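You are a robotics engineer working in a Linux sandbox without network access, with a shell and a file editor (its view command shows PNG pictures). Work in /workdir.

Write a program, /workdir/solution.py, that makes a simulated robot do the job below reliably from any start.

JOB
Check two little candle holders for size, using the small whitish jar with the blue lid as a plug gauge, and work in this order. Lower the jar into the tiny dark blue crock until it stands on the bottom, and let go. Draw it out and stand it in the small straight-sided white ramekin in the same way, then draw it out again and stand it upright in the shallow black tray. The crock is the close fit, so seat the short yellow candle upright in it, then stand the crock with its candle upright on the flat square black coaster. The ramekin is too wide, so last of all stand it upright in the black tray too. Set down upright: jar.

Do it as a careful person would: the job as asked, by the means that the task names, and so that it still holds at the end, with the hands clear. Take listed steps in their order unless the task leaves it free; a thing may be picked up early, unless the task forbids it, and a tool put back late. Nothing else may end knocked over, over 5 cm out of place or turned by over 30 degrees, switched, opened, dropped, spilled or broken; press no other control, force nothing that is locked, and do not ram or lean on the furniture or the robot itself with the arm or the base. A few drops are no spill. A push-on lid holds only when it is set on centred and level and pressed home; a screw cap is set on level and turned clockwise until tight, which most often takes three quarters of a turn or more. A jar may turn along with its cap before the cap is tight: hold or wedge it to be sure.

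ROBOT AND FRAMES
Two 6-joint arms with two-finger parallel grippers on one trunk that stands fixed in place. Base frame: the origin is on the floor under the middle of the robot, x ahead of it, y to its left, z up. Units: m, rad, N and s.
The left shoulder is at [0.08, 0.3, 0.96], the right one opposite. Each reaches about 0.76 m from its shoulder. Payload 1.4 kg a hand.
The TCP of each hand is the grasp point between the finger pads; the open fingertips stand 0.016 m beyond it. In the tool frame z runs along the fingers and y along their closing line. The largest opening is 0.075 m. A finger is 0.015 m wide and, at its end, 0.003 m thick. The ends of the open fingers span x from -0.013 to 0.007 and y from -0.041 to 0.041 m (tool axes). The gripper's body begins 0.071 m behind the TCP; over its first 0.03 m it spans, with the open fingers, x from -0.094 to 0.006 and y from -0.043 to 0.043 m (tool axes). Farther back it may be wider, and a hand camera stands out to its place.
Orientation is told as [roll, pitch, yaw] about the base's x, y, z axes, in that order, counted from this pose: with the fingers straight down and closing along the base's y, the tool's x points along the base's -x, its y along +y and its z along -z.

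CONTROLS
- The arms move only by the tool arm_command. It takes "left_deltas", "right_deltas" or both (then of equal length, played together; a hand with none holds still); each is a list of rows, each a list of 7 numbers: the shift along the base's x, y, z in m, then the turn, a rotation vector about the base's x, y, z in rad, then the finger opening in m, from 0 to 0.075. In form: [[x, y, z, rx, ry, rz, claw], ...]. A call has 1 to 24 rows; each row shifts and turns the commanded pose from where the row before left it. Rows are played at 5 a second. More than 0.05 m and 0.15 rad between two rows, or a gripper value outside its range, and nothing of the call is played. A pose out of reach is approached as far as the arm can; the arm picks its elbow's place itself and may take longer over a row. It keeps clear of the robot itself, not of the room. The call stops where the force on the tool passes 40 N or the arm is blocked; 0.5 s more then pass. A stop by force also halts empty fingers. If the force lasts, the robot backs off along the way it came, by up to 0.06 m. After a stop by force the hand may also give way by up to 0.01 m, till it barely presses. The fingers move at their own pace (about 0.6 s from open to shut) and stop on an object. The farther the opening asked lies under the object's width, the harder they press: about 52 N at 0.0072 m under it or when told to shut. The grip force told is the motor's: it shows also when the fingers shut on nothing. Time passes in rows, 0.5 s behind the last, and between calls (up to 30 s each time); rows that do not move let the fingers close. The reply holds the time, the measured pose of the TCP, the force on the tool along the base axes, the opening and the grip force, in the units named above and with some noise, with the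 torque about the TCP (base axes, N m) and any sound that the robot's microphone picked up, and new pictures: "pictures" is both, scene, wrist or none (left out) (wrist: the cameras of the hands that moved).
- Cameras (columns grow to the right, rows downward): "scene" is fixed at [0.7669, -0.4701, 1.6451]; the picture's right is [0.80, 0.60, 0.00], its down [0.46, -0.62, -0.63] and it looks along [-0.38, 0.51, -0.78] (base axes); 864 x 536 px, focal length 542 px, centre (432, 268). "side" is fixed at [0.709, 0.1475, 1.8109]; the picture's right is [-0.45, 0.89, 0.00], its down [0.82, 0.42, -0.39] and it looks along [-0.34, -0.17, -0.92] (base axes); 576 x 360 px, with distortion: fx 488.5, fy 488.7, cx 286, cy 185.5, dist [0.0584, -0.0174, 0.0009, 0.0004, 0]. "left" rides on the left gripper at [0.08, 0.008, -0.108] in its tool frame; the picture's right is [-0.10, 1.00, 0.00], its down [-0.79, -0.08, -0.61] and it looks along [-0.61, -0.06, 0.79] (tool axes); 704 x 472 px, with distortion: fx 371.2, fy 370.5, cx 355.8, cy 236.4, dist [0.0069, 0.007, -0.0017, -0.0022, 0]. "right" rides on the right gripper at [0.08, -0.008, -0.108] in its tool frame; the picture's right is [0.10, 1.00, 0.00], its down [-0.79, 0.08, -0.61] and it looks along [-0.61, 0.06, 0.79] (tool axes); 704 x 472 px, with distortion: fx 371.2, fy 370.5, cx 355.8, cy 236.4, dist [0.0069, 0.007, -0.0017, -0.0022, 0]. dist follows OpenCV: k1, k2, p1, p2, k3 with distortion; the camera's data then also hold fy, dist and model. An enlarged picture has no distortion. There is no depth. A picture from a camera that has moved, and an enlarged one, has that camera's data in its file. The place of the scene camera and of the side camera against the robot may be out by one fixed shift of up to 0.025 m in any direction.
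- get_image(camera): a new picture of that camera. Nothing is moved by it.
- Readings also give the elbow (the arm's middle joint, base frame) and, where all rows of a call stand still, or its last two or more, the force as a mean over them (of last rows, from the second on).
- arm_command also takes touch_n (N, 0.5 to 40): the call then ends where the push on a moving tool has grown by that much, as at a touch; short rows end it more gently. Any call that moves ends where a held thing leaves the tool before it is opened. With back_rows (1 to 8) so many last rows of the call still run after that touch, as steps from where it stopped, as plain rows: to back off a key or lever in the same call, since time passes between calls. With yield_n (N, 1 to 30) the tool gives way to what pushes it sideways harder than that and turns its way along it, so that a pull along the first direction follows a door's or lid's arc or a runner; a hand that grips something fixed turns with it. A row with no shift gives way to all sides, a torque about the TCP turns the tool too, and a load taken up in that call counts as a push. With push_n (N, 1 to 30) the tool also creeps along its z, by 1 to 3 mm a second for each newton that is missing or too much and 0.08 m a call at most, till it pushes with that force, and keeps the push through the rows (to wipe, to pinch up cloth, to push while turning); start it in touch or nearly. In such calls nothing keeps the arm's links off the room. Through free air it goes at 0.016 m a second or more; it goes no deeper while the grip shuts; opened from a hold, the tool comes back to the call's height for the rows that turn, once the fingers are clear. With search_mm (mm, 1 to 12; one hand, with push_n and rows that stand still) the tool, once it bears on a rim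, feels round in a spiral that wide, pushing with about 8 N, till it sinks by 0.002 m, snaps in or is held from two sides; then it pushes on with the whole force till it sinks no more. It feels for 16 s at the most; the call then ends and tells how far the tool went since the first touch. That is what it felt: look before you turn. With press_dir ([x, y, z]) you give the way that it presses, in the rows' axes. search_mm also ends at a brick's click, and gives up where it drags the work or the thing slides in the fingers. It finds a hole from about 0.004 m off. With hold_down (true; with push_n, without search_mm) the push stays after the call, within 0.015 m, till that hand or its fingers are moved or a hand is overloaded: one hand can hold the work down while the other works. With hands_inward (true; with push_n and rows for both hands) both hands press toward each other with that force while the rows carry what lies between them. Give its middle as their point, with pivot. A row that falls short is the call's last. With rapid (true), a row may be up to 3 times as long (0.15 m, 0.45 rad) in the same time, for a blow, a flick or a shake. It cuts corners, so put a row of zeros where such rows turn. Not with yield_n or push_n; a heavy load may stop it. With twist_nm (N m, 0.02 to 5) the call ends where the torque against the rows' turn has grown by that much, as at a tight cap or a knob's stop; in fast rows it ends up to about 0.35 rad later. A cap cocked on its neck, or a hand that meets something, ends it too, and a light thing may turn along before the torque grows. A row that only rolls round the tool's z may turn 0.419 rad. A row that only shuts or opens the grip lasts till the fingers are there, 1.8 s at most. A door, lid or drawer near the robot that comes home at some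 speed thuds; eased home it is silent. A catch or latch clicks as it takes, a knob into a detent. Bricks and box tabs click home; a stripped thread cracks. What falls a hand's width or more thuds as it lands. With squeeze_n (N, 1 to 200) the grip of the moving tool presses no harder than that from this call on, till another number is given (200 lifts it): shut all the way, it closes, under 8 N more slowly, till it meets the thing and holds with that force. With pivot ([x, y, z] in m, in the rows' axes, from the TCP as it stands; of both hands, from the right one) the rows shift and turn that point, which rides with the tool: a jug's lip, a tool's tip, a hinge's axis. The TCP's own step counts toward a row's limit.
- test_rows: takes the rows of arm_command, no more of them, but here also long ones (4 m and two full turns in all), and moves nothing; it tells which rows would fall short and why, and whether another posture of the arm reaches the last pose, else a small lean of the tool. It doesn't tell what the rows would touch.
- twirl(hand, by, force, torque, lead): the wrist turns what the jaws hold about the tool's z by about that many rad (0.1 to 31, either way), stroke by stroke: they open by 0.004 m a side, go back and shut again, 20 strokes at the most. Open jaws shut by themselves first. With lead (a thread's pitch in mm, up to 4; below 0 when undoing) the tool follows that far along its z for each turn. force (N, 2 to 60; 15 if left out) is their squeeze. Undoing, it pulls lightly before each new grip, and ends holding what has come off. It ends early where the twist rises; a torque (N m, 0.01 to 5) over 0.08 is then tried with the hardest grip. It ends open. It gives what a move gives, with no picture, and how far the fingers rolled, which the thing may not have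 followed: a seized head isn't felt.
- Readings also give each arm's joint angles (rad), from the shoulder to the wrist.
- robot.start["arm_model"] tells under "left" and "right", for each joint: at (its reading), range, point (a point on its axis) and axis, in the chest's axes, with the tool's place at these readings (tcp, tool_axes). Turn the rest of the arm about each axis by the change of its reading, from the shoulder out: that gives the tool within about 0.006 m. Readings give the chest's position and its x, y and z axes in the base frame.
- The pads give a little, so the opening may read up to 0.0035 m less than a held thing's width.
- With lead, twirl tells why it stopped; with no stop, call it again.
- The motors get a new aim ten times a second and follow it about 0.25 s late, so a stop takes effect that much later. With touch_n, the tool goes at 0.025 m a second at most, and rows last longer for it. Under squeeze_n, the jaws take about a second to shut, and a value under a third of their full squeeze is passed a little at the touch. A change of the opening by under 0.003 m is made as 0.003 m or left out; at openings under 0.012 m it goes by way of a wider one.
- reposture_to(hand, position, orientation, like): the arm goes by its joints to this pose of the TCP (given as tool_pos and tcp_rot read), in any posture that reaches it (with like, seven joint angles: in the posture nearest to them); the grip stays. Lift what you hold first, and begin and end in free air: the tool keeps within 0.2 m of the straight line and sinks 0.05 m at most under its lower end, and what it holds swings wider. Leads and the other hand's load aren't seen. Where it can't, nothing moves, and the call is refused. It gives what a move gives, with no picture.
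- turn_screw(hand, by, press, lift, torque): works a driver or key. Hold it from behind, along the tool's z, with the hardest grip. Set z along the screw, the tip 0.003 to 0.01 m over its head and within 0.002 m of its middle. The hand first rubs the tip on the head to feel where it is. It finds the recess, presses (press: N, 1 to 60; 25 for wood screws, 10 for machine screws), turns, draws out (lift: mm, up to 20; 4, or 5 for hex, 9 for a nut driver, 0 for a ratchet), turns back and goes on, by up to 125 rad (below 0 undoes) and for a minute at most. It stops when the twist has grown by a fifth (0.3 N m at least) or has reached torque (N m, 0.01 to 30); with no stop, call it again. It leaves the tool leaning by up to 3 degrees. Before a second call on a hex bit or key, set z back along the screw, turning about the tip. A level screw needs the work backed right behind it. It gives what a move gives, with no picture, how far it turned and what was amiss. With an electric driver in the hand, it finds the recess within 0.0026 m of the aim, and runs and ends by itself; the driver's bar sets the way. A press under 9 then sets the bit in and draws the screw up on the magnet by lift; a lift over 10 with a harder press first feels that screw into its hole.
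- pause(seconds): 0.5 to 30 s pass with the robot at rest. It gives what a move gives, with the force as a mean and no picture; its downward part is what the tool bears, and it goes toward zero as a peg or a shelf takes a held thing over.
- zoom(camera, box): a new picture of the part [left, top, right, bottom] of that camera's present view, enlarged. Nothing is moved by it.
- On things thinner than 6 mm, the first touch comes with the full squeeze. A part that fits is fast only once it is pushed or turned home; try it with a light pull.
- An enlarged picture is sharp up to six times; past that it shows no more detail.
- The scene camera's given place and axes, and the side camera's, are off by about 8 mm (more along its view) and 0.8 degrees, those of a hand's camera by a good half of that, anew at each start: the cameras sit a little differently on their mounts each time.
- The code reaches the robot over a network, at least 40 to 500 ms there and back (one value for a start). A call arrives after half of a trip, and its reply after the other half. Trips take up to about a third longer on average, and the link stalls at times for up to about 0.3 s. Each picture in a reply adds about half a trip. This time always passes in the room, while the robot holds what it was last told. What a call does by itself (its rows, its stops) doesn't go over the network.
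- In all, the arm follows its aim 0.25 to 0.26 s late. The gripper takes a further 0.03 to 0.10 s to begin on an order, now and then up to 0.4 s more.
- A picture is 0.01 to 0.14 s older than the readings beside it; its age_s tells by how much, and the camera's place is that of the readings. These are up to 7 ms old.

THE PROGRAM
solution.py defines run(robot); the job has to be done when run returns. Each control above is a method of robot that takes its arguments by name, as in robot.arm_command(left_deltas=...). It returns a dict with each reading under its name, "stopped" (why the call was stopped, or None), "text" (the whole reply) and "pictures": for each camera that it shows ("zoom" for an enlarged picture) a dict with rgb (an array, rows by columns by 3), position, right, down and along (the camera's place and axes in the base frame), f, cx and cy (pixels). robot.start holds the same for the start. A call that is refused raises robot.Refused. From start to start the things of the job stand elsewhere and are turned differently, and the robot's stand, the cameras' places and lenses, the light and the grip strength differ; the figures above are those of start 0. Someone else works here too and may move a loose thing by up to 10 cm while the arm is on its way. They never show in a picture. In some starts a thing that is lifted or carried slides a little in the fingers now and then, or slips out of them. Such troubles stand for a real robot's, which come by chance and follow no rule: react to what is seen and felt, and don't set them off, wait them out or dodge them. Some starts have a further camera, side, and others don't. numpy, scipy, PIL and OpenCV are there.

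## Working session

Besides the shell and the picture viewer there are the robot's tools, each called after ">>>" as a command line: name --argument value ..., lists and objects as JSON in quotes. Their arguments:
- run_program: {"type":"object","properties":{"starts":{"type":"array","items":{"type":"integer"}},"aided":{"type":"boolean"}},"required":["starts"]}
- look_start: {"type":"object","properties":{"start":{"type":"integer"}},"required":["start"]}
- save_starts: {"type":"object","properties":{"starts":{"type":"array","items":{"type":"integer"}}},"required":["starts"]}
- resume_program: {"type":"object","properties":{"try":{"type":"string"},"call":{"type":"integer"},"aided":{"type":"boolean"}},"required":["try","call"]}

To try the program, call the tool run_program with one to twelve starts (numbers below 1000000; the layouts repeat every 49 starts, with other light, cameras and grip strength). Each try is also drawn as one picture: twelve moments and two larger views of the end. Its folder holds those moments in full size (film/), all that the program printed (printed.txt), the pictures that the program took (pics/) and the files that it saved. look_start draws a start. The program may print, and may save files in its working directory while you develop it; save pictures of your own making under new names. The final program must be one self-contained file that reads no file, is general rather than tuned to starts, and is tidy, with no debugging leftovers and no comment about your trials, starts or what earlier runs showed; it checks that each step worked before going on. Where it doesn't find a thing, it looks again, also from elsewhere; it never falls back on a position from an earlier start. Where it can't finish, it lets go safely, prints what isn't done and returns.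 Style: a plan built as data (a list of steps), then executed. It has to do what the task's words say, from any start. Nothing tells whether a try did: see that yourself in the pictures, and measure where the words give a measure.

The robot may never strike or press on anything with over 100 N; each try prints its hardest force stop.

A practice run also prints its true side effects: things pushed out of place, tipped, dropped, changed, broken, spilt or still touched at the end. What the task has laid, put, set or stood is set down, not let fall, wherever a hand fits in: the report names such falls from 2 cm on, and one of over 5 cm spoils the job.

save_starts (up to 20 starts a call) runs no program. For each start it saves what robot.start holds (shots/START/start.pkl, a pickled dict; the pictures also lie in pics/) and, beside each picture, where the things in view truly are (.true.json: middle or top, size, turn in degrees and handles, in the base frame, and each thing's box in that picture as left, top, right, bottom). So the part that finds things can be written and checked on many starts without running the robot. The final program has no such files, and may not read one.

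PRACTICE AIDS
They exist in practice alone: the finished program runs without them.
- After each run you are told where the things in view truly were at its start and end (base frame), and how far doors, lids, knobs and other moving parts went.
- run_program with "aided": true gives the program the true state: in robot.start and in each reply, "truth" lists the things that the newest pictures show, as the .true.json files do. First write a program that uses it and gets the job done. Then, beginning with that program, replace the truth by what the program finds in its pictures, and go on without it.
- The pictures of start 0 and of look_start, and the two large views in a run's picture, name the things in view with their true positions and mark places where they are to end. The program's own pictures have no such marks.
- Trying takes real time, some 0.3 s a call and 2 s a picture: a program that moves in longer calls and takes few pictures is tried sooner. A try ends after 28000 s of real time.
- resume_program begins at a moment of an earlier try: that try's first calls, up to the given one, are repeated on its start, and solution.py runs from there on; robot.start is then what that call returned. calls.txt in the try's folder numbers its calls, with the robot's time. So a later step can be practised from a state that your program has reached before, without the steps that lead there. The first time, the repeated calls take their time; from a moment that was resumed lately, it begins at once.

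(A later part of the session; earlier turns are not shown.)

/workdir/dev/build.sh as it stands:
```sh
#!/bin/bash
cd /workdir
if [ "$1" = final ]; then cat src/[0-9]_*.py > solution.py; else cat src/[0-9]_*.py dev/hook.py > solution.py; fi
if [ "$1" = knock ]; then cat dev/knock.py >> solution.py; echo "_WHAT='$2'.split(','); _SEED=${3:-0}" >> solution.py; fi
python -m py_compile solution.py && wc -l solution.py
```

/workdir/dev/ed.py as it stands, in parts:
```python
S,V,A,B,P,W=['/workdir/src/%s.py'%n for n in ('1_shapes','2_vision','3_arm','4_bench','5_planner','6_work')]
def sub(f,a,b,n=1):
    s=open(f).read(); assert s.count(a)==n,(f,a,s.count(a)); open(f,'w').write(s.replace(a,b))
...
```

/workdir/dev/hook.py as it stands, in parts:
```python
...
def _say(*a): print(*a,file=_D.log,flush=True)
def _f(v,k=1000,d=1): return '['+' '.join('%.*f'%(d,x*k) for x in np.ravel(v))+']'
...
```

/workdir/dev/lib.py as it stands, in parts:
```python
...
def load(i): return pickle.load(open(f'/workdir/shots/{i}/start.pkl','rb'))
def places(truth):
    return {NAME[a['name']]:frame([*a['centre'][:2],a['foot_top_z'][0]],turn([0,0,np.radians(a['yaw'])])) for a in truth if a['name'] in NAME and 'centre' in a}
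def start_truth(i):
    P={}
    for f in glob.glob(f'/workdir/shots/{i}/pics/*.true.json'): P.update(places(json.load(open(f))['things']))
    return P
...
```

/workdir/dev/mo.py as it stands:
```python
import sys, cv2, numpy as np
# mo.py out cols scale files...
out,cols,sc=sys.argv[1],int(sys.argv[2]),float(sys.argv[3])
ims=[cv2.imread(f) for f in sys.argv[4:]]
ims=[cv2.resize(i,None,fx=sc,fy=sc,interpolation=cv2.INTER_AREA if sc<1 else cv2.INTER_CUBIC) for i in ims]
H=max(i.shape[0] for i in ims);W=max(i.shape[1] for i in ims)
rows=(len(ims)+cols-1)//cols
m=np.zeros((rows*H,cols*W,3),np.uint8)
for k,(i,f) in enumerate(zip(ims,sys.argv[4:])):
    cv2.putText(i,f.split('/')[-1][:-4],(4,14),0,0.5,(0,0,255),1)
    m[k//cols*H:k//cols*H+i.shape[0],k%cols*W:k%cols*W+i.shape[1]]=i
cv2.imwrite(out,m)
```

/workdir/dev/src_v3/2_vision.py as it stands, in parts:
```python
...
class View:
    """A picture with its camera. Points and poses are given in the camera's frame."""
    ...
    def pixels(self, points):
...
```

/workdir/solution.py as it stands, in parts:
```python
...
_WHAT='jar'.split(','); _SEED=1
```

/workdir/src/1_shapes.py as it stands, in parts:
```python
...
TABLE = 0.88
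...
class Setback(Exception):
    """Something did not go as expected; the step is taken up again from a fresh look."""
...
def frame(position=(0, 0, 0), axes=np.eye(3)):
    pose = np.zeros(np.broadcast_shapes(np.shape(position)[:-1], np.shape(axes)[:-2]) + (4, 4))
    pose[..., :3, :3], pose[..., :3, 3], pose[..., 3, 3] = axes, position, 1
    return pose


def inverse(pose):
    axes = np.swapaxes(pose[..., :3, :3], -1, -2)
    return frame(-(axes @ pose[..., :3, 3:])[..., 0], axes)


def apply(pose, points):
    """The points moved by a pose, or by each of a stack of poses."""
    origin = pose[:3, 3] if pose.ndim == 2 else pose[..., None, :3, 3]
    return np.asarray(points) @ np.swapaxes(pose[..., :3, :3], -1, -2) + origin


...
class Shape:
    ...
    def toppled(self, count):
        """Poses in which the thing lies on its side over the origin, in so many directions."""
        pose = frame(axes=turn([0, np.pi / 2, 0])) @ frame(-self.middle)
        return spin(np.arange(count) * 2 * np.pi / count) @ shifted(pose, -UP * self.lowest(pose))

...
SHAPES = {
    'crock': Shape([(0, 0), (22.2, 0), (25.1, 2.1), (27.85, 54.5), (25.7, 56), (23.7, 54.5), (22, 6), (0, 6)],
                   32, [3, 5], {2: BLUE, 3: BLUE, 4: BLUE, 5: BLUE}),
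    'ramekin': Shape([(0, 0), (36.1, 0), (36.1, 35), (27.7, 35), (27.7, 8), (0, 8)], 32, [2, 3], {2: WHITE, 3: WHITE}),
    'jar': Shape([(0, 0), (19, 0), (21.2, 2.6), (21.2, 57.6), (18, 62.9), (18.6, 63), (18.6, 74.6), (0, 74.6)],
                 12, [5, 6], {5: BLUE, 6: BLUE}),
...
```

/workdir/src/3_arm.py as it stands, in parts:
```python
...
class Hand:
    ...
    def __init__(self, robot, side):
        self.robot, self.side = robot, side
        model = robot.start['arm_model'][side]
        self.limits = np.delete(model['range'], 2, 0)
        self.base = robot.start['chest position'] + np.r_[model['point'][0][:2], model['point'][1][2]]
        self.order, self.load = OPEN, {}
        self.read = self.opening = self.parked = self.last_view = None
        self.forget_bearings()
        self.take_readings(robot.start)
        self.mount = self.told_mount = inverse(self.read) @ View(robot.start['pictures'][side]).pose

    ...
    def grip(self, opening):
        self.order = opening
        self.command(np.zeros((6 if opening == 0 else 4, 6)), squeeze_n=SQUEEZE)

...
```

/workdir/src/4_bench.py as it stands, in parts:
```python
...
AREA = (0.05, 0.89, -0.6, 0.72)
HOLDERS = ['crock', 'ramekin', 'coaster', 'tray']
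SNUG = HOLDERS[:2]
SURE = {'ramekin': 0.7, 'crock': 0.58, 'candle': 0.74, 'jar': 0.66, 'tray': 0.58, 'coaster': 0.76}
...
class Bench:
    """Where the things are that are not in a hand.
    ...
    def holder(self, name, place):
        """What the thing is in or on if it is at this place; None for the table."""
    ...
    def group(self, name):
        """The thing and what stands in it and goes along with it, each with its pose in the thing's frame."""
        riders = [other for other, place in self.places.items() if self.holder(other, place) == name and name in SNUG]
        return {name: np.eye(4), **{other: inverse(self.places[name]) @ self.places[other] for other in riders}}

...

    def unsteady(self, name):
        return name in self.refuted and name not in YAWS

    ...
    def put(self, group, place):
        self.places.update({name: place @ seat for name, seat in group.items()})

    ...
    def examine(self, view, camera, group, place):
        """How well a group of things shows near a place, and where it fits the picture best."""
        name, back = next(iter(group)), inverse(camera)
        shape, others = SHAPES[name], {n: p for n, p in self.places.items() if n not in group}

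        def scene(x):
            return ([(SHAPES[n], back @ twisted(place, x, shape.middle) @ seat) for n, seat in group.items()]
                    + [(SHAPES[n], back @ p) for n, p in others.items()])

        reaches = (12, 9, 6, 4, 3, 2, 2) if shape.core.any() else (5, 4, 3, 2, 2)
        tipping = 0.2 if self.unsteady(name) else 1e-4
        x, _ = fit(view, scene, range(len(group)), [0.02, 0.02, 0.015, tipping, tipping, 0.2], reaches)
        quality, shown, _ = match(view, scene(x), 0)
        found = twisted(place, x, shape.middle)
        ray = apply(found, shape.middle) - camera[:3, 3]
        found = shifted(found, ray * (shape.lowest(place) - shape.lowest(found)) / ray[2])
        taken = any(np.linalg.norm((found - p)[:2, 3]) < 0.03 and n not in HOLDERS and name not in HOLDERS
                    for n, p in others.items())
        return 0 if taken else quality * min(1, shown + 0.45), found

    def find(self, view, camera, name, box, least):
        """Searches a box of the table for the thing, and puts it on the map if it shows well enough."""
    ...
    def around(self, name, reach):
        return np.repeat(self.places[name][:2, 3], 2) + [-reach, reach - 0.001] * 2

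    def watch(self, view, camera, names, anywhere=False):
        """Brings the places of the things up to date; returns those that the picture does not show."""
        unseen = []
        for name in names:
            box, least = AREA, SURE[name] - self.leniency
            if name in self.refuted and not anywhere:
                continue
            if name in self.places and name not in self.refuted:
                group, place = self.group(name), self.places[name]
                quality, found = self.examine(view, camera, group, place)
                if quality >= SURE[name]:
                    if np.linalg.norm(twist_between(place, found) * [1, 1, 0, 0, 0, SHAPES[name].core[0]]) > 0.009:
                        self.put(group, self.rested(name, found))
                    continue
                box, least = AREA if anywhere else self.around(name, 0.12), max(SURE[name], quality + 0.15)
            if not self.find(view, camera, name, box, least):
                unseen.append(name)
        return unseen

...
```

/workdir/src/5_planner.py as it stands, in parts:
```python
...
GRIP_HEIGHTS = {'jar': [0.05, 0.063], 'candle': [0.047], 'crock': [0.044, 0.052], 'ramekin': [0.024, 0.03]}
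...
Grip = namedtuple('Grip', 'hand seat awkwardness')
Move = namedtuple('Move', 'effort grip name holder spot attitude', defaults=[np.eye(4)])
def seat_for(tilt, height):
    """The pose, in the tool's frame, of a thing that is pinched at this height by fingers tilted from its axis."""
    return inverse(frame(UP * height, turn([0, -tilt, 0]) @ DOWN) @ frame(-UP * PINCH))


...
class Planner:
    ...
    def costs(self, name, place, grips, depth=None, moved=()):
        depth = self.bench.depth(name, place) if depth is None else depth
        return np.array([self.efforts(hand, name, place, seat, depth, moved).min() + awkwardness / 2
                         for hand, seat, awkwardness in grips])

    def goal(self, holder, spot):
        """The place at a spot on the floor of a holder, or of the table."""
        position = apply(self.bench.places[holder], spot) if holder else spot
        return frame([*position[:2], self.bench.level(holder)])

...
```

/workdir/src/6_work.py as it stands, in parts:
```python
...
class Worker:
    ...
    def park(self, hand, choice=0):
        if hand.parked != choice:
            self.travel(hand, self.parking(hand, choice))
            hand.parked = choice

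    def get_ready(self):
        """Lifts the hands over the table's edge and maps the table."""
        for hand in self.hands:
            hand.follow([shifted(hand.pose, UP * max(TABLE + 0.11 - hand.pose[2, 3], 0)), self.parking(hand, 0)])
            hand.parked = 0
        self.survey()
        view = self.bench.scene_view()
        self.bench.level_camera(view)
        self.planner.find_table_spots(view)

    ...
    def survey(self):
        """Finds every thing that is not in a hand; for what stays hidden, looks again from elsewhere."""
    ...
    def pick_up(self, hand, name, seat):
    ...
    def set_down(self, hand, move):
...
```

View /workdir/runs/019_start18/film.png

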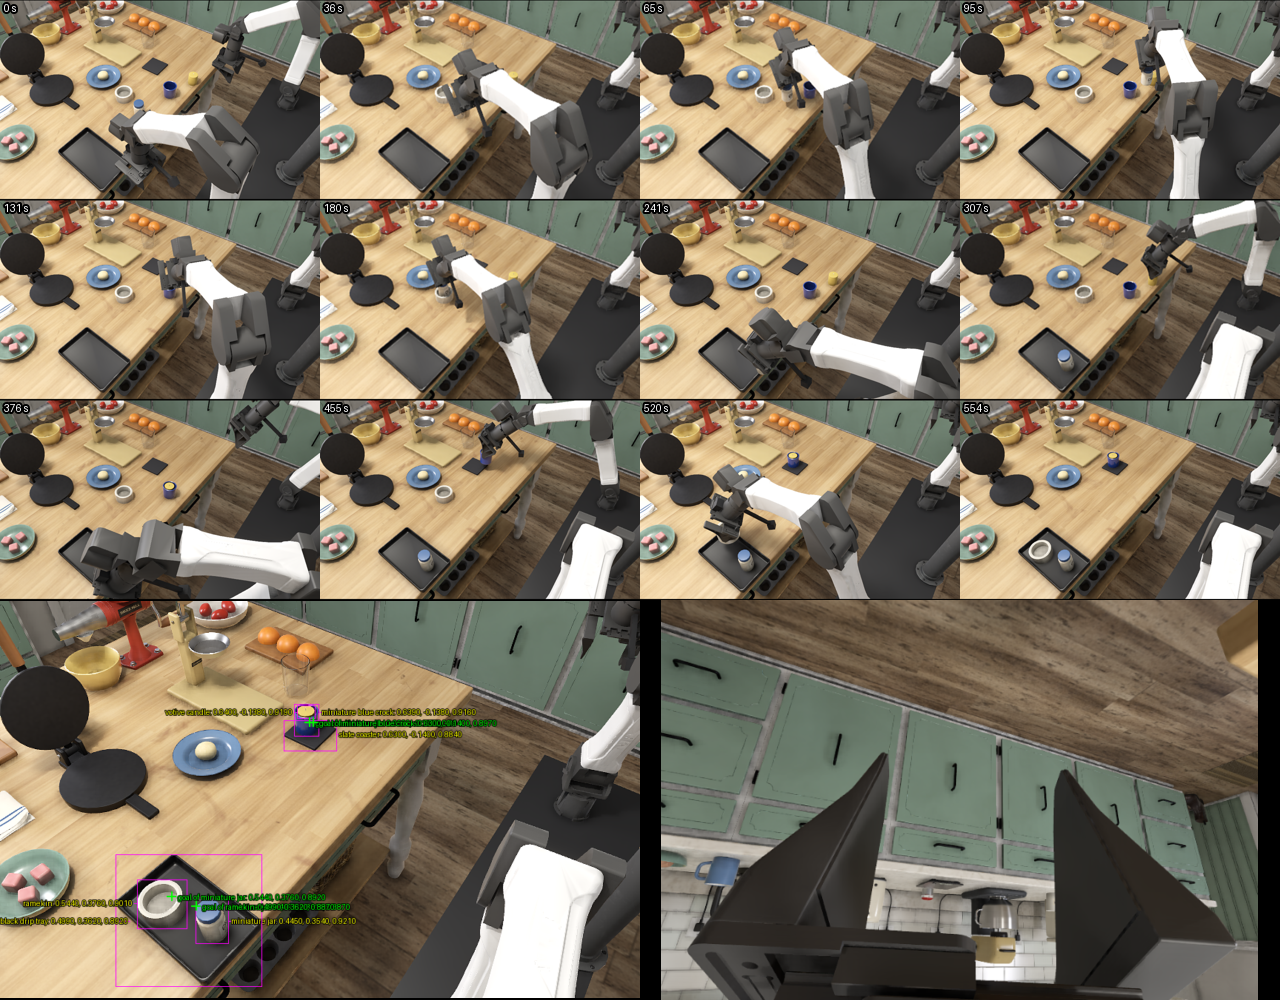

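```bash
cd /workdir && cat dev/lib.py dev/dw.py dev/ed.py; cat dev/t9.py | head -40; grep -v '^  c' runs/019_start18/dbg.txt | cut -c1-230 | tail -22
```

```text
import glob, pickle, json, numpy as np
exec(''.join(open(f).read() for f in sorted(glob.glob('/workdir/src/[0-9]_*.py'))))
NAME={'miniature jar':'jar','miniature blue crock':'crock','ramekin':'ramekin','votive candle':'candle','slate coaster':'coaster','black drip tray':'tray'}
def load(i): return pickle.load(open(f'/workdir/shots/{i}/start.pkl','rb'))
def places(truth):
    return {NAME[a['name']]:frame([*a['centre'][:2],a['foot_top_z'][0]],turn([0,0,np.radians(a['yaw'])])) for a in truth if a['name'] in NAME and 'centre' in a}
def start_truth(i):
    P={}
    for f in glob.glob(f'/workdir/shots/{i}/pics/*.true.json'): P.update(places(json.load(open(f))['things']))
    return P
def draw(view,rgb,items):
    im=rgb[...,::-1].copy(); im[view.blocked>0]=im[view.blocked>0]//2+np.uint8([0,40,0])
    for k in range(len(items)):
        for u in outline(view,items,k,150)[1]:
            if np.abs(u).max()<3000: cv2.circle(im,tuple(np.round(u*16).astype(int)),12,(0,0,255),-1,cv2.LINE_AA,4)
    return im
from lib import *
import sys,types
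def restore_w(f):
    b,pic,blocked,camera,names,k,truth,calls=pickle.load(open(f,'rb'))
    B=Bench.__new__(Bench); B.__dict__.update(pickle.loads(b)); B.hands=[]
    v=View(pic); v.blocked=blocked
    return B,v,pic,camera,names,k,truth,calls
if __name__=='__main__':
    B,v,pic,camera,names,k,truth,calls=restore_w(sys.argv[1])
    for n in B.places:
        it=[(SHAPES[q],inverse(camera)@p) for q,p in B.places.items()]
        q,f=B.examine(v,camera,B.group(n),B.places[n]); print(n,'old',np.round(match(v,it,list(B.places).index(n)),2),'examined %.2f'%q,np.round(twist_between(B.places[n],f)*1000))
    a=draw(v,pic['rgb'],[(SHAPES[q],inverse(camera)@p) for q,p in B.places.items()])
    print(B.watch(v,camera,names,**k))
    b=draw(v,pic['rgb'],[(SHAPES[q],inverse(camera)@p) for q,p in B.places.items()])
    cv2.imwrite('/tmp/d.png',np.hstack([a,b]))
S,V,A,B,P,W=['/workdir/src/%s.py'%n for n in ('1_shapes','2_vision','3_arm','4_bench','5_planner','6_work')]
def sub(f,a,b,n=1):
    s=open(f).read(); assert s.count(a)==n,(f,a,s.count(a)); open(f,'w').write(s.replace(a,b))
def span(f,a,b,new):
    s=open(f).read(); assert s.count(a)==1,(a,s.count(a)); i=s.index(a); j=s.index(b,i+1) if b else len(s); open(f,'w').write(s[:i]+new+s[j:])
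from dw import *
import collections
R=collections.defaultdict(list)
for f in sorted(glob.glob('/workdir/runs/01[56]_*/looks/w*.pkl')):
    B,v,pic,camera,names,k,truth,calls=restore_w(f)
    if 'crock' not in B.places or 'ramekin' not in B.places: continue
    for n in ('jar','candle'):
        here=B.holder(n,B.places[n]) if n in B.places else None
        for h in SNUG:
            P=dict(B.places)
            if here==h: q,_=B.examine(v,camera,{n:np.eye(4)},B.places[n]); R[n,h,'present'].append(q)
            elif len(B.group(h))==1:
                q,_=B.examine(v,camera,{n:np.eye(4)},B.rested(n,B.places[h])); R[n,h,'absent'].append(q)
    for h in SNUG:
        g=B.group(h)
        if len(g)>1: R[h,list(g)[1],'holder'].append(B.examine(v,camera,g,B.places[h])[0])
for k,q in sorted(R.items()): print(k,len(q),np.round(np.percentile(q,[0,10,25,50,75,90,100]),2))
W23 c211 unseen [] moved ['crock[-4 -1]', 'candle[-4 -1]'] maperr ram[-11 20] cro[-16 20] tra[-13 25] coa[-14 25] jar[-17 22] can[-19 19]
MOVE right crock > coaster [0 0 0] tilt 45 effort 0.4 
W24 c213 unseen ['candle'] moved [] maperr ram[-11 20] cro[-16 20] tra[-13 25] coa[-14 25] jar[-17 22] can[-19 19]
L34 c214 r crock: ram 0.43/0.8 cro 0.87/1.0 tra 0.52/0.6 coa 0.81/1.0 jar 0.50/0.5 can 0.73/0.5 | jump[-8.9 3.6 -0.6][0.1 -0.7 -0.9] 0.5s 
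L35 c217 r crock: ram 0.56/0.7 cro 0.84/1.0 tra 0.69/0.6 coa 0.71/0.8 jar 0.97/0.1 can 0.72/0.5 | jump[0.2 2.3 0.2][0.0 -0.1 -0.4] 0.5s 
L36 c220 r crock: ram 0.00/0.0 cro 0.83/0.9 tra 0.71/0.5 coa 0.96/0.6 can 0.89/0.5 | jump[-0.1 0.6 0.5][-0.2 0.1 -0.1] 0.4s 
W25 c226 unseen [] moved [] maperr ram[-10 18] tra[-13 25] coa[-12 24] jar[-20 23]
L37 c227 r coaster: cro 0.64/0.8 can 0.00/0.5 ram 0.38/0.7 coa 0.91/0.5 | jump[4.3 4.2 -2.6][0.2 -0.5 0.1] slip[-0.4 0.0 0.7] lean2.8 rel[-47.9 -11.7 69.0] true[-52 -14 71] 0.4s 
L38 c231 r coaster: cro 0.76/0.8 can 0.00/0.5 ram 0.42/0.5 coa 0.86/0.6 | jump[-0.1 0.3 0.4][-0.1 -0.2 -0.1] slip[-0.2 0.2 0.4] lean0.3 rel[-24.3 -9.3 49.6] true[-28 -13 52] 0.4s 
L39 c235 r coaster: cro 0.80/0.8 can 0.00/0.5 ram 0.25/0.3 coa 0.90/0.4 | jump[-1.4 -1.5 2.5][0.1 0.0 -0.0] slip[0.6 0.2 -0.8] lean0.3 rel[-3.3 -4.9 46.7] true[-3 -5 46] 0.4s 
L40 c243 r crock: ram 0.25/0.6 coa 0.53/0.6 cro 0.86/1.0 can 0.03/0.5 | jump[0.1 -0.1 1.4][0.1 0.3 -0.0] z7.6 lean0.3 0.4s 
MOVE left ramekin > tray [45 12 0] tilt 40 effort 1.0 
W26 c248 unseen ['ramekin', 'coaster', 'crock'] moved [] maperr ram[-10 17] tra[-13 25] coa[-11 25] jar[-20 23] cro[-11 23] can[-17 25]
L41 c249 l ramekin: ram 0.79/1.0 coa 0.96/0.8 cro 0.69/1.0 can 0.90/0.5 | jump[-1.2 3.8 -0.4][0.8 -0.2 -0.1] 0.3s 
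L42 c253 l ramekin: ram 0.60/1.0 coa 0.97/0.6 cro 0.70/0.9 can 0.00/0.5 | jump[0.6 0.4 0.5][-0.1 -0.1 0.0] 0.3s 
L43 c256 l ramekin: ram 0.57/0.8 coa 0.96/0.4 cro 0.83/0.8 can 0.00/0.3 | jump[0.5 -1.2 0.4][-0.0 -0.1 -0.0] 0.3s 
W27 c263 unseen [] moved [] maperr tra[-13 25] coa[-10 22] jar[-20 23] cro[-10 21] can[-15 26]
L44 c264 l tray: ram 0.55/0.8 tra 0.66/0.3 | jump[0.5 0.1 -0.2][-0.2 -0.2 0.1] slip[0.2 0.3 0.1] lean1.4 rel[46.6 -36.0 66.7] true[49 -36 67] 0.3s 
L45 c268 l tray: ram 0.55/0.8 tra 0.90/0.3 jar 0.09/0.3 | jump[1.5 1.1 -1.1][-0.0 -0.1 -0.0] slip[0.1 -0.1 -0.2] lean0.5 rel[45.5 -5.2 43.6] true[45 -6 45] 0.4s 
L46 c273 l tray: ram 0.56/0.8 tra 0.80/0.4 jar 0.08/0.3 | jump[-0.1 0.0 0.6][-0.0 -0.1 0.1] slip[-0.0 0.0 0.1] lean0.2 rel[45.2 12.2 19.6] true[45 12 20] 0.4s 
L47 c281 l ramekin: tra 0.84/0.4 jar 0.15/0.7 ram 0.70/1.0 | jump[1.6 0.6 -0.6][0.3 0.1 0.1] z3.3 lean0.6 0.3s 
W28 c284 unseen [] moved [] maperr tra[-14 23] coa[-10 22] jar[-20 23] cro[-10 21] can[-15 26] ram[-11 24]
```

```bash
cd /workdir/dev && python - <<'E'
from ed import *
sub(B,"""        taken = any(np.linalg.norm((found - p)[:2, 3]) < 0.03 and n not in HOLDERS and name not in HOLDERS
                    for n, p in others.items())
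        return 0 if taken else quality * min(1, shown + 0.45), found
""","""        return quality * min(1, shown + 0.45) * self.possible(name, found, others), found
""")
sub(B,"""    def unsteady(self, name):""","""    def possible(self, name, place, others):
        \"\"\"Whether the thing can be at this place, given where the others are.\"\"\"
        if name in HOLDERS:
            return name in SNUG or not self.holder(name, place)
        return all(other in HOLDERS or np.linalg.norm((place - there)[:2, 3]) > 0.03 for other, there in others.items())

    def unsteady(self, name):""")
sub(B,"box, least = AREA if anywhere else self.around(name, 0.12), max(","box, least = self.around(name, 0.12), max(")
E
cat > fp.py <<'E'
from lib import *
import sys,types
for i in range(int(sys.argv[1]),40,2):
    st=load(i); rob=types.SimpleNamespace(start=st); B=Bench(rob,[])
    v=View(st['pictures']['scene']); B.watch(v,B.camera,SURE); P=dict(B.places); T=start_truth(i); out=[]
    for n in SURE:
        if n not in P: out.append(n+' MISSING'); continue
        q0=B.examine(v,B.camera,{n:np.eye(4)},P[n])[0]
        w=View(st['pictures']['scene']); px=w.pixels(apply(inverse(B.camera)@P[n],SHAPES[n].grid.reshape(-1,3)))
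        cv2.fillConvexPoly(w.blocked,cv2.convexHull(np.round(px).astype(np.int32)),1); w.blocked=cv2.dilate(w.blocked,np.ones((9,9),np.uint8))
        B.places=dict(P); ok=B.find(w,B.camera,n,AREA,0.3)
        q=B.examine(w,B.camera,{n:np.eye(4)},B.places[n])[0] if ok else 0; d=np.linalg.norm((B.places[n]-P[n])[:2,3]); B.places=dict(P)
        out.append('%s %.2f/%.2f%s'%(n[:3],q0,q,'!%.2f'%d if q>SURE[n]-0.06 else ''))
    print(i,' '.join(out),flush=True)
E
export OMP_NUM_THREADS=1; (python fp.py 0 > /tmp/fp0 2>&1 & python fp.py 1 > /tmp/fp1 2>&1; wait); sort -n /tmp/fp0 /tmp/fp1
```

```text
0 ram 0.94/0.45 cro 0.83/0.51 can 0.99/0.58 jar 0.80/0.64!0.60 tra 0.82/0.48 coa 1.00/0.62
1 ram 0.97/0.59 cro 0.72/0.40 can 1.00/0.64 jar 0.76/0.56 tra 0.79/0.63!0.71 coa 1.00/0.40
2 ram 0.99/0.43 cro 0.89/0.34 can 0.95/0.55 jar 0.95/0.47 tra 0.90/0.45 coa 1.00/0.00
3 ram 0.99/0.43 cro 0.77/0.48 can 0.98/0.57 jar 0.90/0.53 tra 0.62/0.38 coaster MISSING
4 ram 0.99/0.55 cro 0.83/0.41 can 1.00/0.69!0.98 jar 0.83/0.52 tra 0.89/0.31 coa 1.00/0.41
5 ram 0.99/0.43 cro 0.74/0.47 can 0.97/0.00 jar 0.95/0.47 tra 0.74/0.42 coa 1.00/0.33
6 ram 0.92/0.40 cro 0.75/0.37 can 0.96/0.56 jar 0.86/0.53 tra 0.69/0.44 coa 1.00/0.00
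7 ram 0.99/0.32 cro 0.90/0.35 can 0.99/0.00 jar 0.92/0.38 tra 0.92/0.00 coa 1.00/0.00
8 ram 0.96/0.43 cro 0.92/0.40 can 0.97/0.36 jar 0.95/0.43 tra 0.96/0.41 coa 0.98/0.33
9 ram 0.93/0.43 cro 0.84/0.36 can 0.98/0.47 jar 0.86/0.63!0.26 tra 0.99/0.46 coa 1.00/0.00
10 ram 0.99/0.40 cro 0.74/0.38 can 0.97/0.00 jar 0.92/0.47 tray MISSING coa 1.00/0.42
11 ram 0.99/0.40 cro 0.77/0.37 can 1.00/0.33 jar 0.94/0.45 tra 0.96/0.34 coa 1.00/0.41
12 ram 0.95/0.52 cro 0.76/0.44 can 0.94/0.47 jar 0.90/0.51 tra 0.88/0.00 coa 1.00/0.00
13 ram 0.97/0.57 cro 0.92/0.51 can 1.00/0.52 jar 0.85/0.59 tra 0.66/0.46 coa 1.00/0.45
14 ram 0.92/0.49 cro 0.76/0.40 can 1.00/0.53 jar 0.80/0.55 tra 0.68/0.00 coa 0.83/0.36
15 ram 0.95/0.43 cro 0.88/0.47 can 0.93/0.00 jar 0.92/0.40 tra 0.81/0.42 coa 0.99/0.00
16 ram 0.95/0.35 cro 0.87/0.00 can 0.94/0.00 jar 0.92/0.38 tra 1.00/0.40 coa 0.99/0.00
17 ram 0.93/0.52 cro 0.86/0.43 can 0.97/0.52 jar 0.86/0.44 tra 0.93/0.43 coa 1.00/0.48
18 ram 0.99/0.40 cro 0.84/0.46 can 0.98/0.00 jar 0.80/0.47 tra 0.68/0.00 coa 0.99/0.55
19 ram 0.95/0.39 cro 0.84/0.44 can 0.98/0.00 jar 0.88/0.46 tra 0.76/0.37 coa 0.99/0.00
20 ram 0.93/0.55 cro 0.88/0.42 can 1.00/0.63 jar 0.87/0.47 tra 0.79/0.31 coa 1.00/0.41
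21 ram 0.96/0.48 cro 0.81/0.44 can 0.99/0.62 jar 0.82/0.42 tray MISSING coa 0.99/0.37
22 ram 0.99/0.34 cro 0.87/0.39 can 0.96/0.00 jar 0.92/0.46 tra 0.93/0.37 coa 0.99/0.35
23 ram 0.94/0.55 cro 0.82/0.46 can 1.00/0.56 jar 0.81/0.58 tra 0.90/0.48 coa 1.00/0.56
24 ram 0.96/0.46 cro 0.85/0.38 can 0.98/0.00 jar 0.92/0.43 tra 0.93/0.30 coa 1.00/0.29
25 ram 0.98/0.36 cro 0.91/0.32 can 0.98/0.00 jar 0.95/0.49 tra 0.94/0.30 coa 0.99/0.37
26 ram 0.95/0.50 cro 0.83/0.38 can 1.00/0.59 jar 0.81/0.35 tra 0.68/0.33 coa 0.79/0.40
27 ram 0.92/0.48 cro 0.79/0.39 can 1.00/0.54 jar 0.77/0.54 tray MISSING coa 0.81/0.40
28 ram 0.96/0.42 cro 0.79/0.36 can 0.99/0.56 jar 0.84/0.47 tra 0.95/0.49 coa 1.00/0.37
29 ram 0.99/0.39 cro 0.75/0.44 can 0.96/0.65 jar 0.82/0.49 tra 0.71/0.28 coa 1.00/0.40
30 ram 0.99/0.38 cro 0.78/0.35 can 0.90/0.00 jar 0.94/0.41 tra 0.73/0.33 coa 1.00/0.35
31 ram 0.98/0.44 cro 0.86/0.41 can 0.96/0.52 jar 0.90/0.54 tra 0.95/0.36 coa 1.00/0.00
32 ram 0.98/0.38 cro 0.83/0.30 can 0.99/0.00 jar 0.88/0.44 tra 0.91/0.00 coa 1.00/0.51
33 ram 0.95/0.33 cro 0.74/0.36 can 0.97/0.41 jar 0.81/0.39 tra 0.91/0.00 coa 1.00/0.40
34 ram 0.99/0.37 cro 0.79/0.45 can 0.98/0.00 jar 0.91/0.50 tra 0.73/0.00 coa 1.00/0.38
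35 ram 0.97/0.32 cro 0.75/0.35 can 0.83/0.34 jar 0.86/0.42 tray MISSING coa 1.00/0.39
36 ram 0.96/0.43 cro 0.78/0.47 can 0.95/0.00 jar 0.89/0.49 tra 0.69/0.41 coa 1.00/0.35
37 ram 0.96/0.42 cro 0.81/0.39 can 0.98/0.59 jar 0.88/0.55 tra 0.82/0.39 coa 0.99/0.00
38 ram 0.97/0.39 cro 0.89/0.38 can 0.93/0.00 jar 0.84/0.43 tra 0.61/0.46 coa 1.00/0.36
39 ram 0.98/0.36 cro 0.84/0.38 can 1.00/0.00 jar 0.91/0.47 tra 0.74/0.38 coa 1.00/0.34
```

```bash
cd /workdir/dev && python - <<'E'
from ed import *
sub(W,"""            hand.parked = 0
        self.survey()
""","""            hand.parked = 0
        self.bench.places.clear()
        self.survey()
""")
E
cat > knock.py <<'E'


# ======== development: lay a thing on its side on purpose, and forget it, to practise standing it up
_mk=Worker.make
def _make(s,move):
    rng=np.random.default_rng(int(abs(s.robot.start['left_tool_pos'][0])*1e6)+_SEED)
    name=_WHAT[rng.integers(len(_WHAT))]; hand=move.grip.hand
    if move.name==name and not hand.load and not getattr(s,'_knocked',0):
        s._knocked=1; pl=s.planner; here=s.bench.places[name][:3,3]; goal=pl.goal(move.holder,move.spot)[:3,3]
        aim=here+(goal-here)*rng.uniform(0.2,0.7)
        gs=[Grip(hand,seat_for(t,GRIP_HEIGHTS[name][0]),0) for t in np.radians([80,75,70,65,60])]
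        g=gs[int(np.argmax(pl.costs(name,s.bench.places[name],gs)<10))]
        spots=sorted(pl.spots(name,None),key=lambda p:np.linalg.norm((p-aim)[:2]))[:14]
        for _ in range(400):
            spot=spots[rng.integers(len(spots))]; att=SHAPES[name].toppled(36)[rng.integers(36)]
            c=pl.costs(name,pl.goal(None,spot)@att,[g]).min()
            if c<10: break
        _say('KNOCK',name,_f(spot),_f(att[:3,2],1,2),'cost %.1f'%c)
        with suppress(Setback): _mk(s,Move(0,g,name,None,spot,att))
        if not hand.load:
            s.bench.put(s.bench.group(name),frame([*spot[:2]+rng.normal(size=2)*0.03,TABLE])); s.bench.refuted[name]=[]
        raise Setback('laid down on purpose')
    return _mk(s,move)
Worker.make=_make
E
./build.sh knock jar 1
```

```text
1576 solution.py
```

>>> run_program --starts '[20]' --aided true

```text
start 20: the program ran to its end; ended at 423 s after 292 calls; force stops 0; side effects: none; picture: runs/020_start20/film.png
truly, at the start (base frame, m): miniature jar middle [0.486, 0.033, 0.917], turned 48.0 degrees; blue pot top [0.625, -0.052, 0.886], turned 122.0 degrees; ramekin top [0.634, 0.063, 0.888], turned -6.0 degrees; black drip tray middle [0.535, 0.278, 0.892], turned 118.0 degrees; votive candle middle [0.651, -0.13, 0.905], turned 97.0 degrees; miniature blue crock middle [0.625, -0.052, 0.908], turned 122.0 degrees; slate coaster middle [0.609, -0.306, 0.884], turned 50.0 degrees; ramekin middle [0.634, 0.063, 0.897], turned -6.0 degrees; canning table right drawer middle [0.656, -0.193, 0.743], slid to 0.0 (shut 0.0, open 0.36); canning table middle drawer middle [0.656, 0.4, 0.743], slid to 0.0 (shut 0.0, open 0.36); juice glass middle [0.81, -0.3, 0.925], turned -90.0 degrees
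truly, at the end (base frame, m): miniature jar middle [0.585, 0.224, 0.921], turned 66.0 degrees; blue pot top [0.613, -0.307, 0.894], turned 100.0 degrees; ramekin top [0.511, 0.314, 0.892], turned 18.0 degrees; black drip tray middle [0.535, 0.278, 0.892], turned 118.0 degrees; votive candle middle [0.615, -0.307, 0.919], turned 77.0 degrees; miniature blue crock middle [0.613, -0.307, 0.916], turned 100.0 degrees; slate coaster middle [0.609, -0.306, 0.884], turned 50.0 degrees; ramekin middle [0.511, 0.314, 0.901], turned 18.0 degrees
truly, parts that move: canning table right drawer slides from 0 (shut) to 360 (open) mm: 0 at the start, 0 to 0 on the way, 0 at the end; canning table middle drawer slides from 0 (shut) to 360 (open) mm: 0 at the start, 0 to 0 on the way, 0 at the end; citrus press lever turns from 0 (shut) to 85 (open) degrees: 0 at the start, 0 to 0 on the way, 0 at the end
Setback: laid down on purpose.
```

```bash
cd /workdir && grep -v '^  c' runs/020_start20/dbg.txt | cut -c1-250 | sed -n '3,32p'; python dev/mo.py /tmp/m.png 4 0.45 runs/020_start20/looks/0{05,07,08,09,10,11,12,13,14,15,16,17}.jpg
```

```text
MOVE right jar > crock [0 0 0] tilt 50 effort 0.7 
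W3 c7 unseen [] moved [] maperr ram[-23 -5] cro[-23 -4] can[-24 -4] jar[-24 -4] tra[-23 -9] coa[-24 -4]
L1 c8 r jar: ram 0.76/0.6 cro 0.95/0.8 can 0.95/1.0 jar 0.87/1.0 tra 0.80/0.6 | jump[-25.0 -6.2 3.8][-0.3 -0.6 2.3] 0.7s 
MOVE right jar > crock [0 0 0] tilt 55 effort 1.1 
KNOCK jar [475.0 -25.0 0.0] [0.17 -0.98 0.00] cost 2.6
W4 c10 unseen [] moved ['jar[46 -76]'] maperr ram[-25 -6] cro[-22 -4] can[-24 -4] jar[-23 -4] tra[-24 -8] coa[-24 -4]
SETBACK c10 the jar has been moved
SETBACK c10 laid down on purpose
W5 c13 unseen [] moved ['jar[15 -27]'] maperr ram[-25 -6] cro[-22 -4] can[-24 -4] jar[-22 -5] tra[-24 -8] coa[-24 -4] jar axis[0.00 0.00 1.00] truetilt 0
MOVE right jar > crock [0 0 0] tilt 55 effort 1.1 
W6 c16 unseen [] moved [] maperr ram[-25 -6] cro[-22 -4] can[-24 -4] jar[-22 -5] tra[-24 -8] coa[-24 -4] jar axis[0.00 0.00 1.00] truetilt 0
L2 c17 r jar: ram 0.64/0.5 cro 0.80/1.0 can 0.72/1.0 jar 0.82/1.0 tra 0.71/0.8 | jump[-5.8 -2.8 1.1][-0.6 0.3 -0.3] z1.2 lean0.5 0.4s 
L3 c21 r jar: ram 0.62/0.5 cro 0.57/1.0 can 0.59/1.0 jar 0.77/1.0 tra 0.72/0.6 | jump[-0.4 -0.6 -1.2][-0.3 -0.1 -0.1] z2.0 lean2.1 0.4s 
L4 c24 r jar: ram 0.63/0.4 cro 0.60/0.7 can 0.85/1.0 jar 0.77/1.0 tra 0.71/0.6 | jump[1.8 -0.5 -1.1][0.1 0.1 0.3] z2.0 lean1.4 0.4s 
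W7 c33 unseen ['crock', 'tray'] moved [] maperr ram[-23 -4] cro[-26 -5] can[-22 -5] tra[-24 -7] coa[-24 -4]
L5 c34 r crock: jar 0.80/0.8 ram 0.70/0.8 cro 0.95/0.5 | jump[-1.1 1.0 -1.9][0.1 -0.1 -0.0] slip[-0.5 0.3 0.3] lean2.2 rel[-38.8 -72.0 103.5] true[-40 -72 103] 0.4s 
L6 c40 r crock: jar 0.85/0.7 ram 0.61/0.8 cro 0.96/0.4 | jump[0.4 -1.5 -1.2][-0.1 -0.1 -0.1] slip[1.1 -0.5 -2.4] lean1.0 rel[-17.5 -37.1 79.7] true[-16 -36 79] 0.3s 
L7 c46 r crock: jar 0.80/0.7 ram 0.63/0.8 cro 0.97/0.4 | jump[0.2 0.7 -2.2][0.1 -0.3 0.1] slip[0.1 -0.1 -0.4] lean0.3 rel[-0.6 -0.1 60.6] true[1 1 62] 0.4s 
L8 c49 r crock: jar 0.82/0.6 ram 0.66/0.9 cro 0.96/0.5 can 0.94/0.3 | jump[0.9 -0.3 1.0][-0.1 -0.2 0.2] slip[0.3 0.0 -0.6] lean0.6 rel[-0.7 0.1 53.0] true[1 1 53] 0.4s 
L9 c61 r jar: ram 0.67/1.0 cro 0.92/0.6 can 0.94/0.7 jar 0.79/0.7 | jump[-1.3 -1.7 1.5][0.1 -0.2 -0.1] z7.1 lean3.2 0.4s 
MOVE left jar > ramekin [0 0 0] tilt 60 effort 2.1 
W8 c64 unseen ['crock', 'tray'] moved [] maperr ram[-25 -6] cro[-25 -5] can[-26 -5] tra[-24 -7] coa[-24 -4] jar[-21 -3]
L10 c65 l jar: ram 0.31/0.8 cro 0.81/0.8 can 0.97/1.0 tra 0.18/0.3 coa 0.69/0.6 jar 0.96/0.7 | jump[-27.5 5.0 5.2][-2.1 1.6 2.9] 0.8s 
MOVE right jar > ramekin [0 0 0] tilt 65 effort 3.4 
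W9 c69 unseen ['tray'] moved [] maperr ram[-25 -6] cro[-22 -4] can[-27 -3] tra[-24 -7] coa[-24 -6] jar[-20 -5]
L11 c70 r jar: ram 0.56/0.8 cro 0.89/0.6 can 0.06/0.5 jar 0.72/0.6 | jump[-0.1 -0.8 0.5][-0.2 -0.1 0.1] 0.3s 
L12 c76 r jar: ram 0.62/1.0 cro 0.75/0.6 can 0.69/0.7 jar 0.83/0.5 | jump[-0.0 0.2 -0.4][0.1 -0.0 -0.0] 0.4s 
L13 c79 r jar: ram 0.59/1.0 cro 0.78/0.8 can 0.80/0.6 jar 0.79/0.5 | jump[0.4 0.0 -0.1][-0.0 -0.1 0.0] 0.4s 
W10 c95 unseen ['tray'] moved [] maperr ram[-22 -5] cro[-25 -5] can[-26 -5] tra[-24 -7] coa[-24 -6]
L14 c96 r ramekin: jar 0.78/0.8 ram 0.66/0.6 tra 0.84/0.3 | jump[0.6 -1.3 -0.2][-0.4 -0.1 0.1] slip[-1.0 -0.3 0.5] lean1.3 rel[-70.4 -114.1 101.6] true[-72 -114 102] 0.3s 
```

```bash
cd /workdir/dev && python - <<'E'
s=open('knock.py').read()
s=s.replace("s._knocked=1; pl","pl")
s=s.replace("        with suppress(Setback): _mk(s,Move(0,g,name,None,spot,att))\n","""        for o in s.hands:
            if o is not hand: s.park(o)
        s.pick_up(hand,name,g.seat); s._knocked=1
        with suppress(Setback): s.set_down(hand,Move(0,g,name,None,spot,att))
""")
open('knock.py','w').write(s)
E
./build.sh knock jar 1
```

```text
1579 solution.py
```

>>> run_program --starts '[22]' --aided true

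```text
start 22: the program ran to its end; ended at 504 s after 339 calls; force stops 0; side effects: none; picture: runs/021_start22/film.png
truly, at the start (base frame, m): miniature jar middle [0.426, -0.078, 0.917], turned 63.0 degrees; ramekin top [0.617, -0.033, 0.888], turned 2.0 degrees; black drip tray middle [0.516, 0.298, 0.892], turned -93.0 degrees; votive candle middle [0.51, -0.018, 0.905], turned -43.0 degrees; miniature blue crock middle [0.582, -0.152, 0.908], turned -179.0 degrees; slate coaster middle [0.535, -0.33, 0.884], turned 68.0 degrees; ramekin middle [0.617, -0.033, 0.897], turned 2.0 degrees; canning table middle drawer middle [0.606, 0.4, 0.743], slid to 0.0 (shut 0.0, open 0.36); canning table right drawer middle [0.606, -0.193, 0.743], slid to 0.0 (shut 0.0, open 0.36)
truly, at the end (base frame, m): miniature jar middle [0.507, 0.232, 0.921], turned 84.0 degrees; blue pot top [0.54, -0.331, 0.894], turned 159.0 degrees; ramekin top [0.546, 0.345, 0.892], turned 43.0 degrees; black drip tray middle [0.518, 0.298, 0.892], turned -94.0 degrees; votive candle middle [0.541, -0.331, 0.919], turned -86.0 degrees; miniature blue crock middle [0.54, -0.331, 0.916], turned 159.0 degrees; slate coaster middle [0.535, -0.33, 0.884], turned 68.0 degrees; ramekin middle [0.546, 0.345, 0.901], turned 43.0 degrees
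truly, parts that move: canning table middle drawer slides from 0 (shut) to 360 (open) mm: 0 at the start, 0 to 0 on the way, 0 at the end; canning table right drawer slides from 0 (shut) to 360 (open) mm: 0 at the start, 0 to 0 on the way, 0 at the end; citrus press lever turns from 0 (shut) to 85 (open) degrees: 0 at the start, 0 to 0 on the way, 0 at the end
Setback: laid down on purpose.
```

```bash
cd /workdir && grep -v '^  c' runs/021_start22/dbg.txt | cut -c1-250 | sed -n '3,40p'
```

```text
MOVE right jar > crock [0 0 0] tilt 40 effort 0.2 
W3 c7 unseen [] moved [] maperr ram[6 11] cro[7 10] can[6 10] jar[5 9] tra[3 12] coa[7 9]
L1 c8 r jar: ram 0.93/1.0 cro 0.95/0.4 can 0.59/0.7 jar 0.85/1.0 tra 0.80/0.5 coa 0.97/0.5 | jump[2.5 2.3 -1.5][-0.2 1.8 -2.5] 0.8s 
MOVE right jar > crock [0 0 0] tilt 40 effort 0.2 
KNOCK jar [450.0 -100.0 0.0] [0.50 -0.87 0.00] cost 4.4
W4 c10 unseen [] moved [] maperr ram[5 11] cro[7 10] can[5 10] jar[5 9] tra[3 13] coa[8 9]
L2 c11 r jar: ram 0.82/0.7 cro 0.83/1.0 can 0.00/0.0 jar 0.83/0.8 tra 0.93/1.0 | jump[-2.2 2.5 -1.7][0.6 0.6 0.3] 0.4s 
L3 c14 r jar: ram 0.91/0.7 cro 0.76/1.0 can 0.00/0.0 jar 0.78/1.0 tra 0.61/1.0 | jump[0.9 2.3 -0.4][-0.1 0.1 0.1] 0.4s 
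L4 c17 r jar: ram 1.00/0.6 cro 0.85/1.0 can 0.00/0.0 jar 0.83/1.0 tra 0.48/0.9 | jump[0.4 0.6 0.2][-0.1 0.1 0.0] 0.4s 
W5 c28 unseen [] moved [] maperr ram[5 10] cro[6 9] can[5 10] tra[3 12] coa[8 9]
L5 c29 r None: jar 0.93/0.8 ram 0.95/1.0 cro 0.00/0.0 can 0.86/1.0 coa 0.00/0.0 | jump[2.9 2.4 0.5][-0.4 -0.2 -0.0] slip[0.1 -0.1 -1.3] lean84.8 0.3s 
L6 c32 r None: jar 0.90/0.8 ram 0.93/0.6 cro 0.00/0.0 can 0.89/1.0 | jump[-0.3 0.2 0.9][-0.0 0.1 -0.0] slip[-0.1 0.0 0.2] lean90.0 0.3s 
L7 c36 r None: jar 0.85/0.8 ram 0.93/0.5 cro 0.00/0.0 can 0.89/1.0 | jump[-0.3 0.7 -0.4][-0.0 0.1 0.1] slip[0.3 0.1 -0.6] lean89.5 0.3s 
L8 c44 r jar: ram 0.90/0.6 cro 0.84/0.5 can 0.82/0.5 coa 0.00/0.0 jar 0.89/0.8 | jump[1.4 0.2 0.8][0.1 -0.1 -0.0] z22.3 lean91.0 0.4s 
SETBACK c44 laid down on purpose
W6 c47 unseen [] moved ['jar[-22 18]'] maperr ram[4 9] cro[5 9] can[4 9] tra[3 12] coa[8 9] jar[6 10] jar axis[0.48 -0.88 -0.03] truetilt 90
MOVE right jar > None [450 -150 0] tilt 60 effort 6.4 
W7 c50 unseen ['coaster'] moved [] maperr ram[4 9] cro[5 9] can[4 9] tra[3 12] coa[8 9] jar[6 10] jar axis[0.48 -0.88 -0.03] truetilt 90
L9 c51 r jar: ram 0.86/0.7 cro 0.86/0.6 can 0.81/0.3 coa 0.00/0.0 jar 0.95/0.8 | jump[2.5 -0.2 -0.9][0.0 0.0 -0.4] z21.4 lean90.4 0.4s 
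L10 c54 r jar: ram 0.90/0.4 cro 0.86/0.2 can 0.83/0.8 jar 0.92/1.0 | jump[-1.2 -0.7 0.9][0.0 0.1 0.0] z20.1 lean90.1 0.4s 
L11 c57 r jar: ram 0.85/0.2 cro 0.00/0.0 can 0.83/0.8 jar 0.87/1.0 | jump[-0.5 0.5 -0.1][0.0 0.1 -0.1] z19.9 lean89.9 0.3s 
W8 c63 unseen [] moved [] maperr ram[5 10] cro[5 10] can[4 9] tra[3 12] coa[8 9]
L12 c64 r None: jar 0.86/0.8 ram 0.70/0.3 cro 0.72/0.7 can 0.79/1.0 tra 0.97/0.5 coa 0.94/0.4 | jump[-2.2 0.2 -1.8][0.2 0.4 0.3] slip[-0.3 -0.2 -0.2] lean2.4 0.5s 
L13 c68 r None: jar 0.86/0.8 ram 0.65/0.5 cro 0.84/0.6 can 0.95/1.0 tra 0.56/0.4 coa 0.95/0.4 | jump[-0.1 -0.9 0.4][-0.1 0.1 -0.2] slip[0.1 0.0 -0.2] lean0.5 0.5s 
L14 c71 r None: jar 0.83/0.8 ram 0.66/0.5 cro 0.86/0.6 can 0.88/1.0 tra 0.66/0.3 coa 0.96/0.3 | jump[-0.3 0.6 -0.0][-0.1 0.0 -0.1] slip[-0.0 -0.1 0.1] lean0.3 0.4s 
L15 c79 r jar: ram 0.82/0.6 cro 0.89/0.7 can 0.98/1.0 tra 0.94/0.4 coa 0.99/0.2 jar 0.87/0.8 | jump[0.1 -0.4 0.6][-0.1 -0.1 -0.3] z0.5 lean0.5 0.5s 
MOVE right jar > crock [0 0 0] tilt 40 effort 0.2 
W9 c81 unseen [] moved [] maperr ram[5 10] cro[8 10] can[4 10] tra[3 13] coa[7 8] jar[4 8]
L16 c82 r jar: ram 0.79/0.9 cro 0.83/0.9 can 1.00/0.8 tra 0.93/0.5 coa 0.97/0.6 jar 0.86/1.0 | jump[0.2 0.1 0.9][-0.0 0.0 0.2] 0.5s 
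L17 c85 r jar: ram 0.69/0.8 cro 0.75/0.7 can 0.91/0.7 tra 0.96/0.4 coa 0.98/0.4 jar 0.90/1.0 | jump[-0.1 0.7 0.1][-0.1 0.0 0.1] 0.5s 
L18 c88 r jar: ram 0.62/0.4 cro 0.69/0.4 can 0.98/0.8 tra 0.95/0.3 coa 0.99/0.3 jar 0.89/1.0 | jump[-0.1 0.0 0.1][-0.1 0.0 -0.1] 0.5s 
W10 c97 unseen [] moved [] maperr ram[5 10] cro[5 9] can[5 9] tra[4 13] coa[7 9]
L19 c98 r crock: jar 0.98/0.8 ram 0.97/0.6 cro 0.97/0.7 can 0.87/0.5 tra 0.85/0.2 | jump[-0.7 1.1 -0.5][0.0 0.3 -0.2] slip[0.3 -0.1 -0.4] lean1.2 rel[-50.1 48.1 99.0] true[-51 49 100] 0.4s 
L20 c104 r crock: jar 0.97/0.8 ram 0.92/0.9 cro 0.87/0.6 can 0.99/0.5 | jump[0.0 0.5 -0.6][-0.3 0.1 -0.1] slip[-0.2 -0.1 0.2] lean0.7 rel[-22.5 20.6 76.8] true[-23 21 77] 0.4s 
L21 c110 r crock: jar 0.99/0.8 ram 0.88/1.0 cro 0.91/0.5 | jump[0.3 -0.1 0.4][-0.1 0.0 -0.0] slip[0.0 0.0 -0.0] lean0.1 rel[2.0 0.3 71.9] true[1 0 73] 0.3s 
L22 c116 r crock: jar 0.92/0.7 ram 0.85/1.0 cro 0.92/0.6 | jump[0.0 -0.1 -0.2][-0.1 0.2 0.0] slip[0.3 0.1 -0.3] lean0.2 rel[-0.2 -0.6 53.6] true[0 -1 54] 0.3s 
L23 c127 r jar: ram 0.81/1.0 cro 0.95/0.8 can 0.84/0.7 jar 0.81/0.7 | jump[-0.1 -0.1 0.6][-0.0 0.0 -0.1] z6.2 lean0.4 0.4s 
MOVE right jar > ramekin [0 0 0] tilt 50 effort 0.7 
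```

```bash
cd /workdir && dev/build.sh knock candle 1
```

```text
1579 solution.py
```

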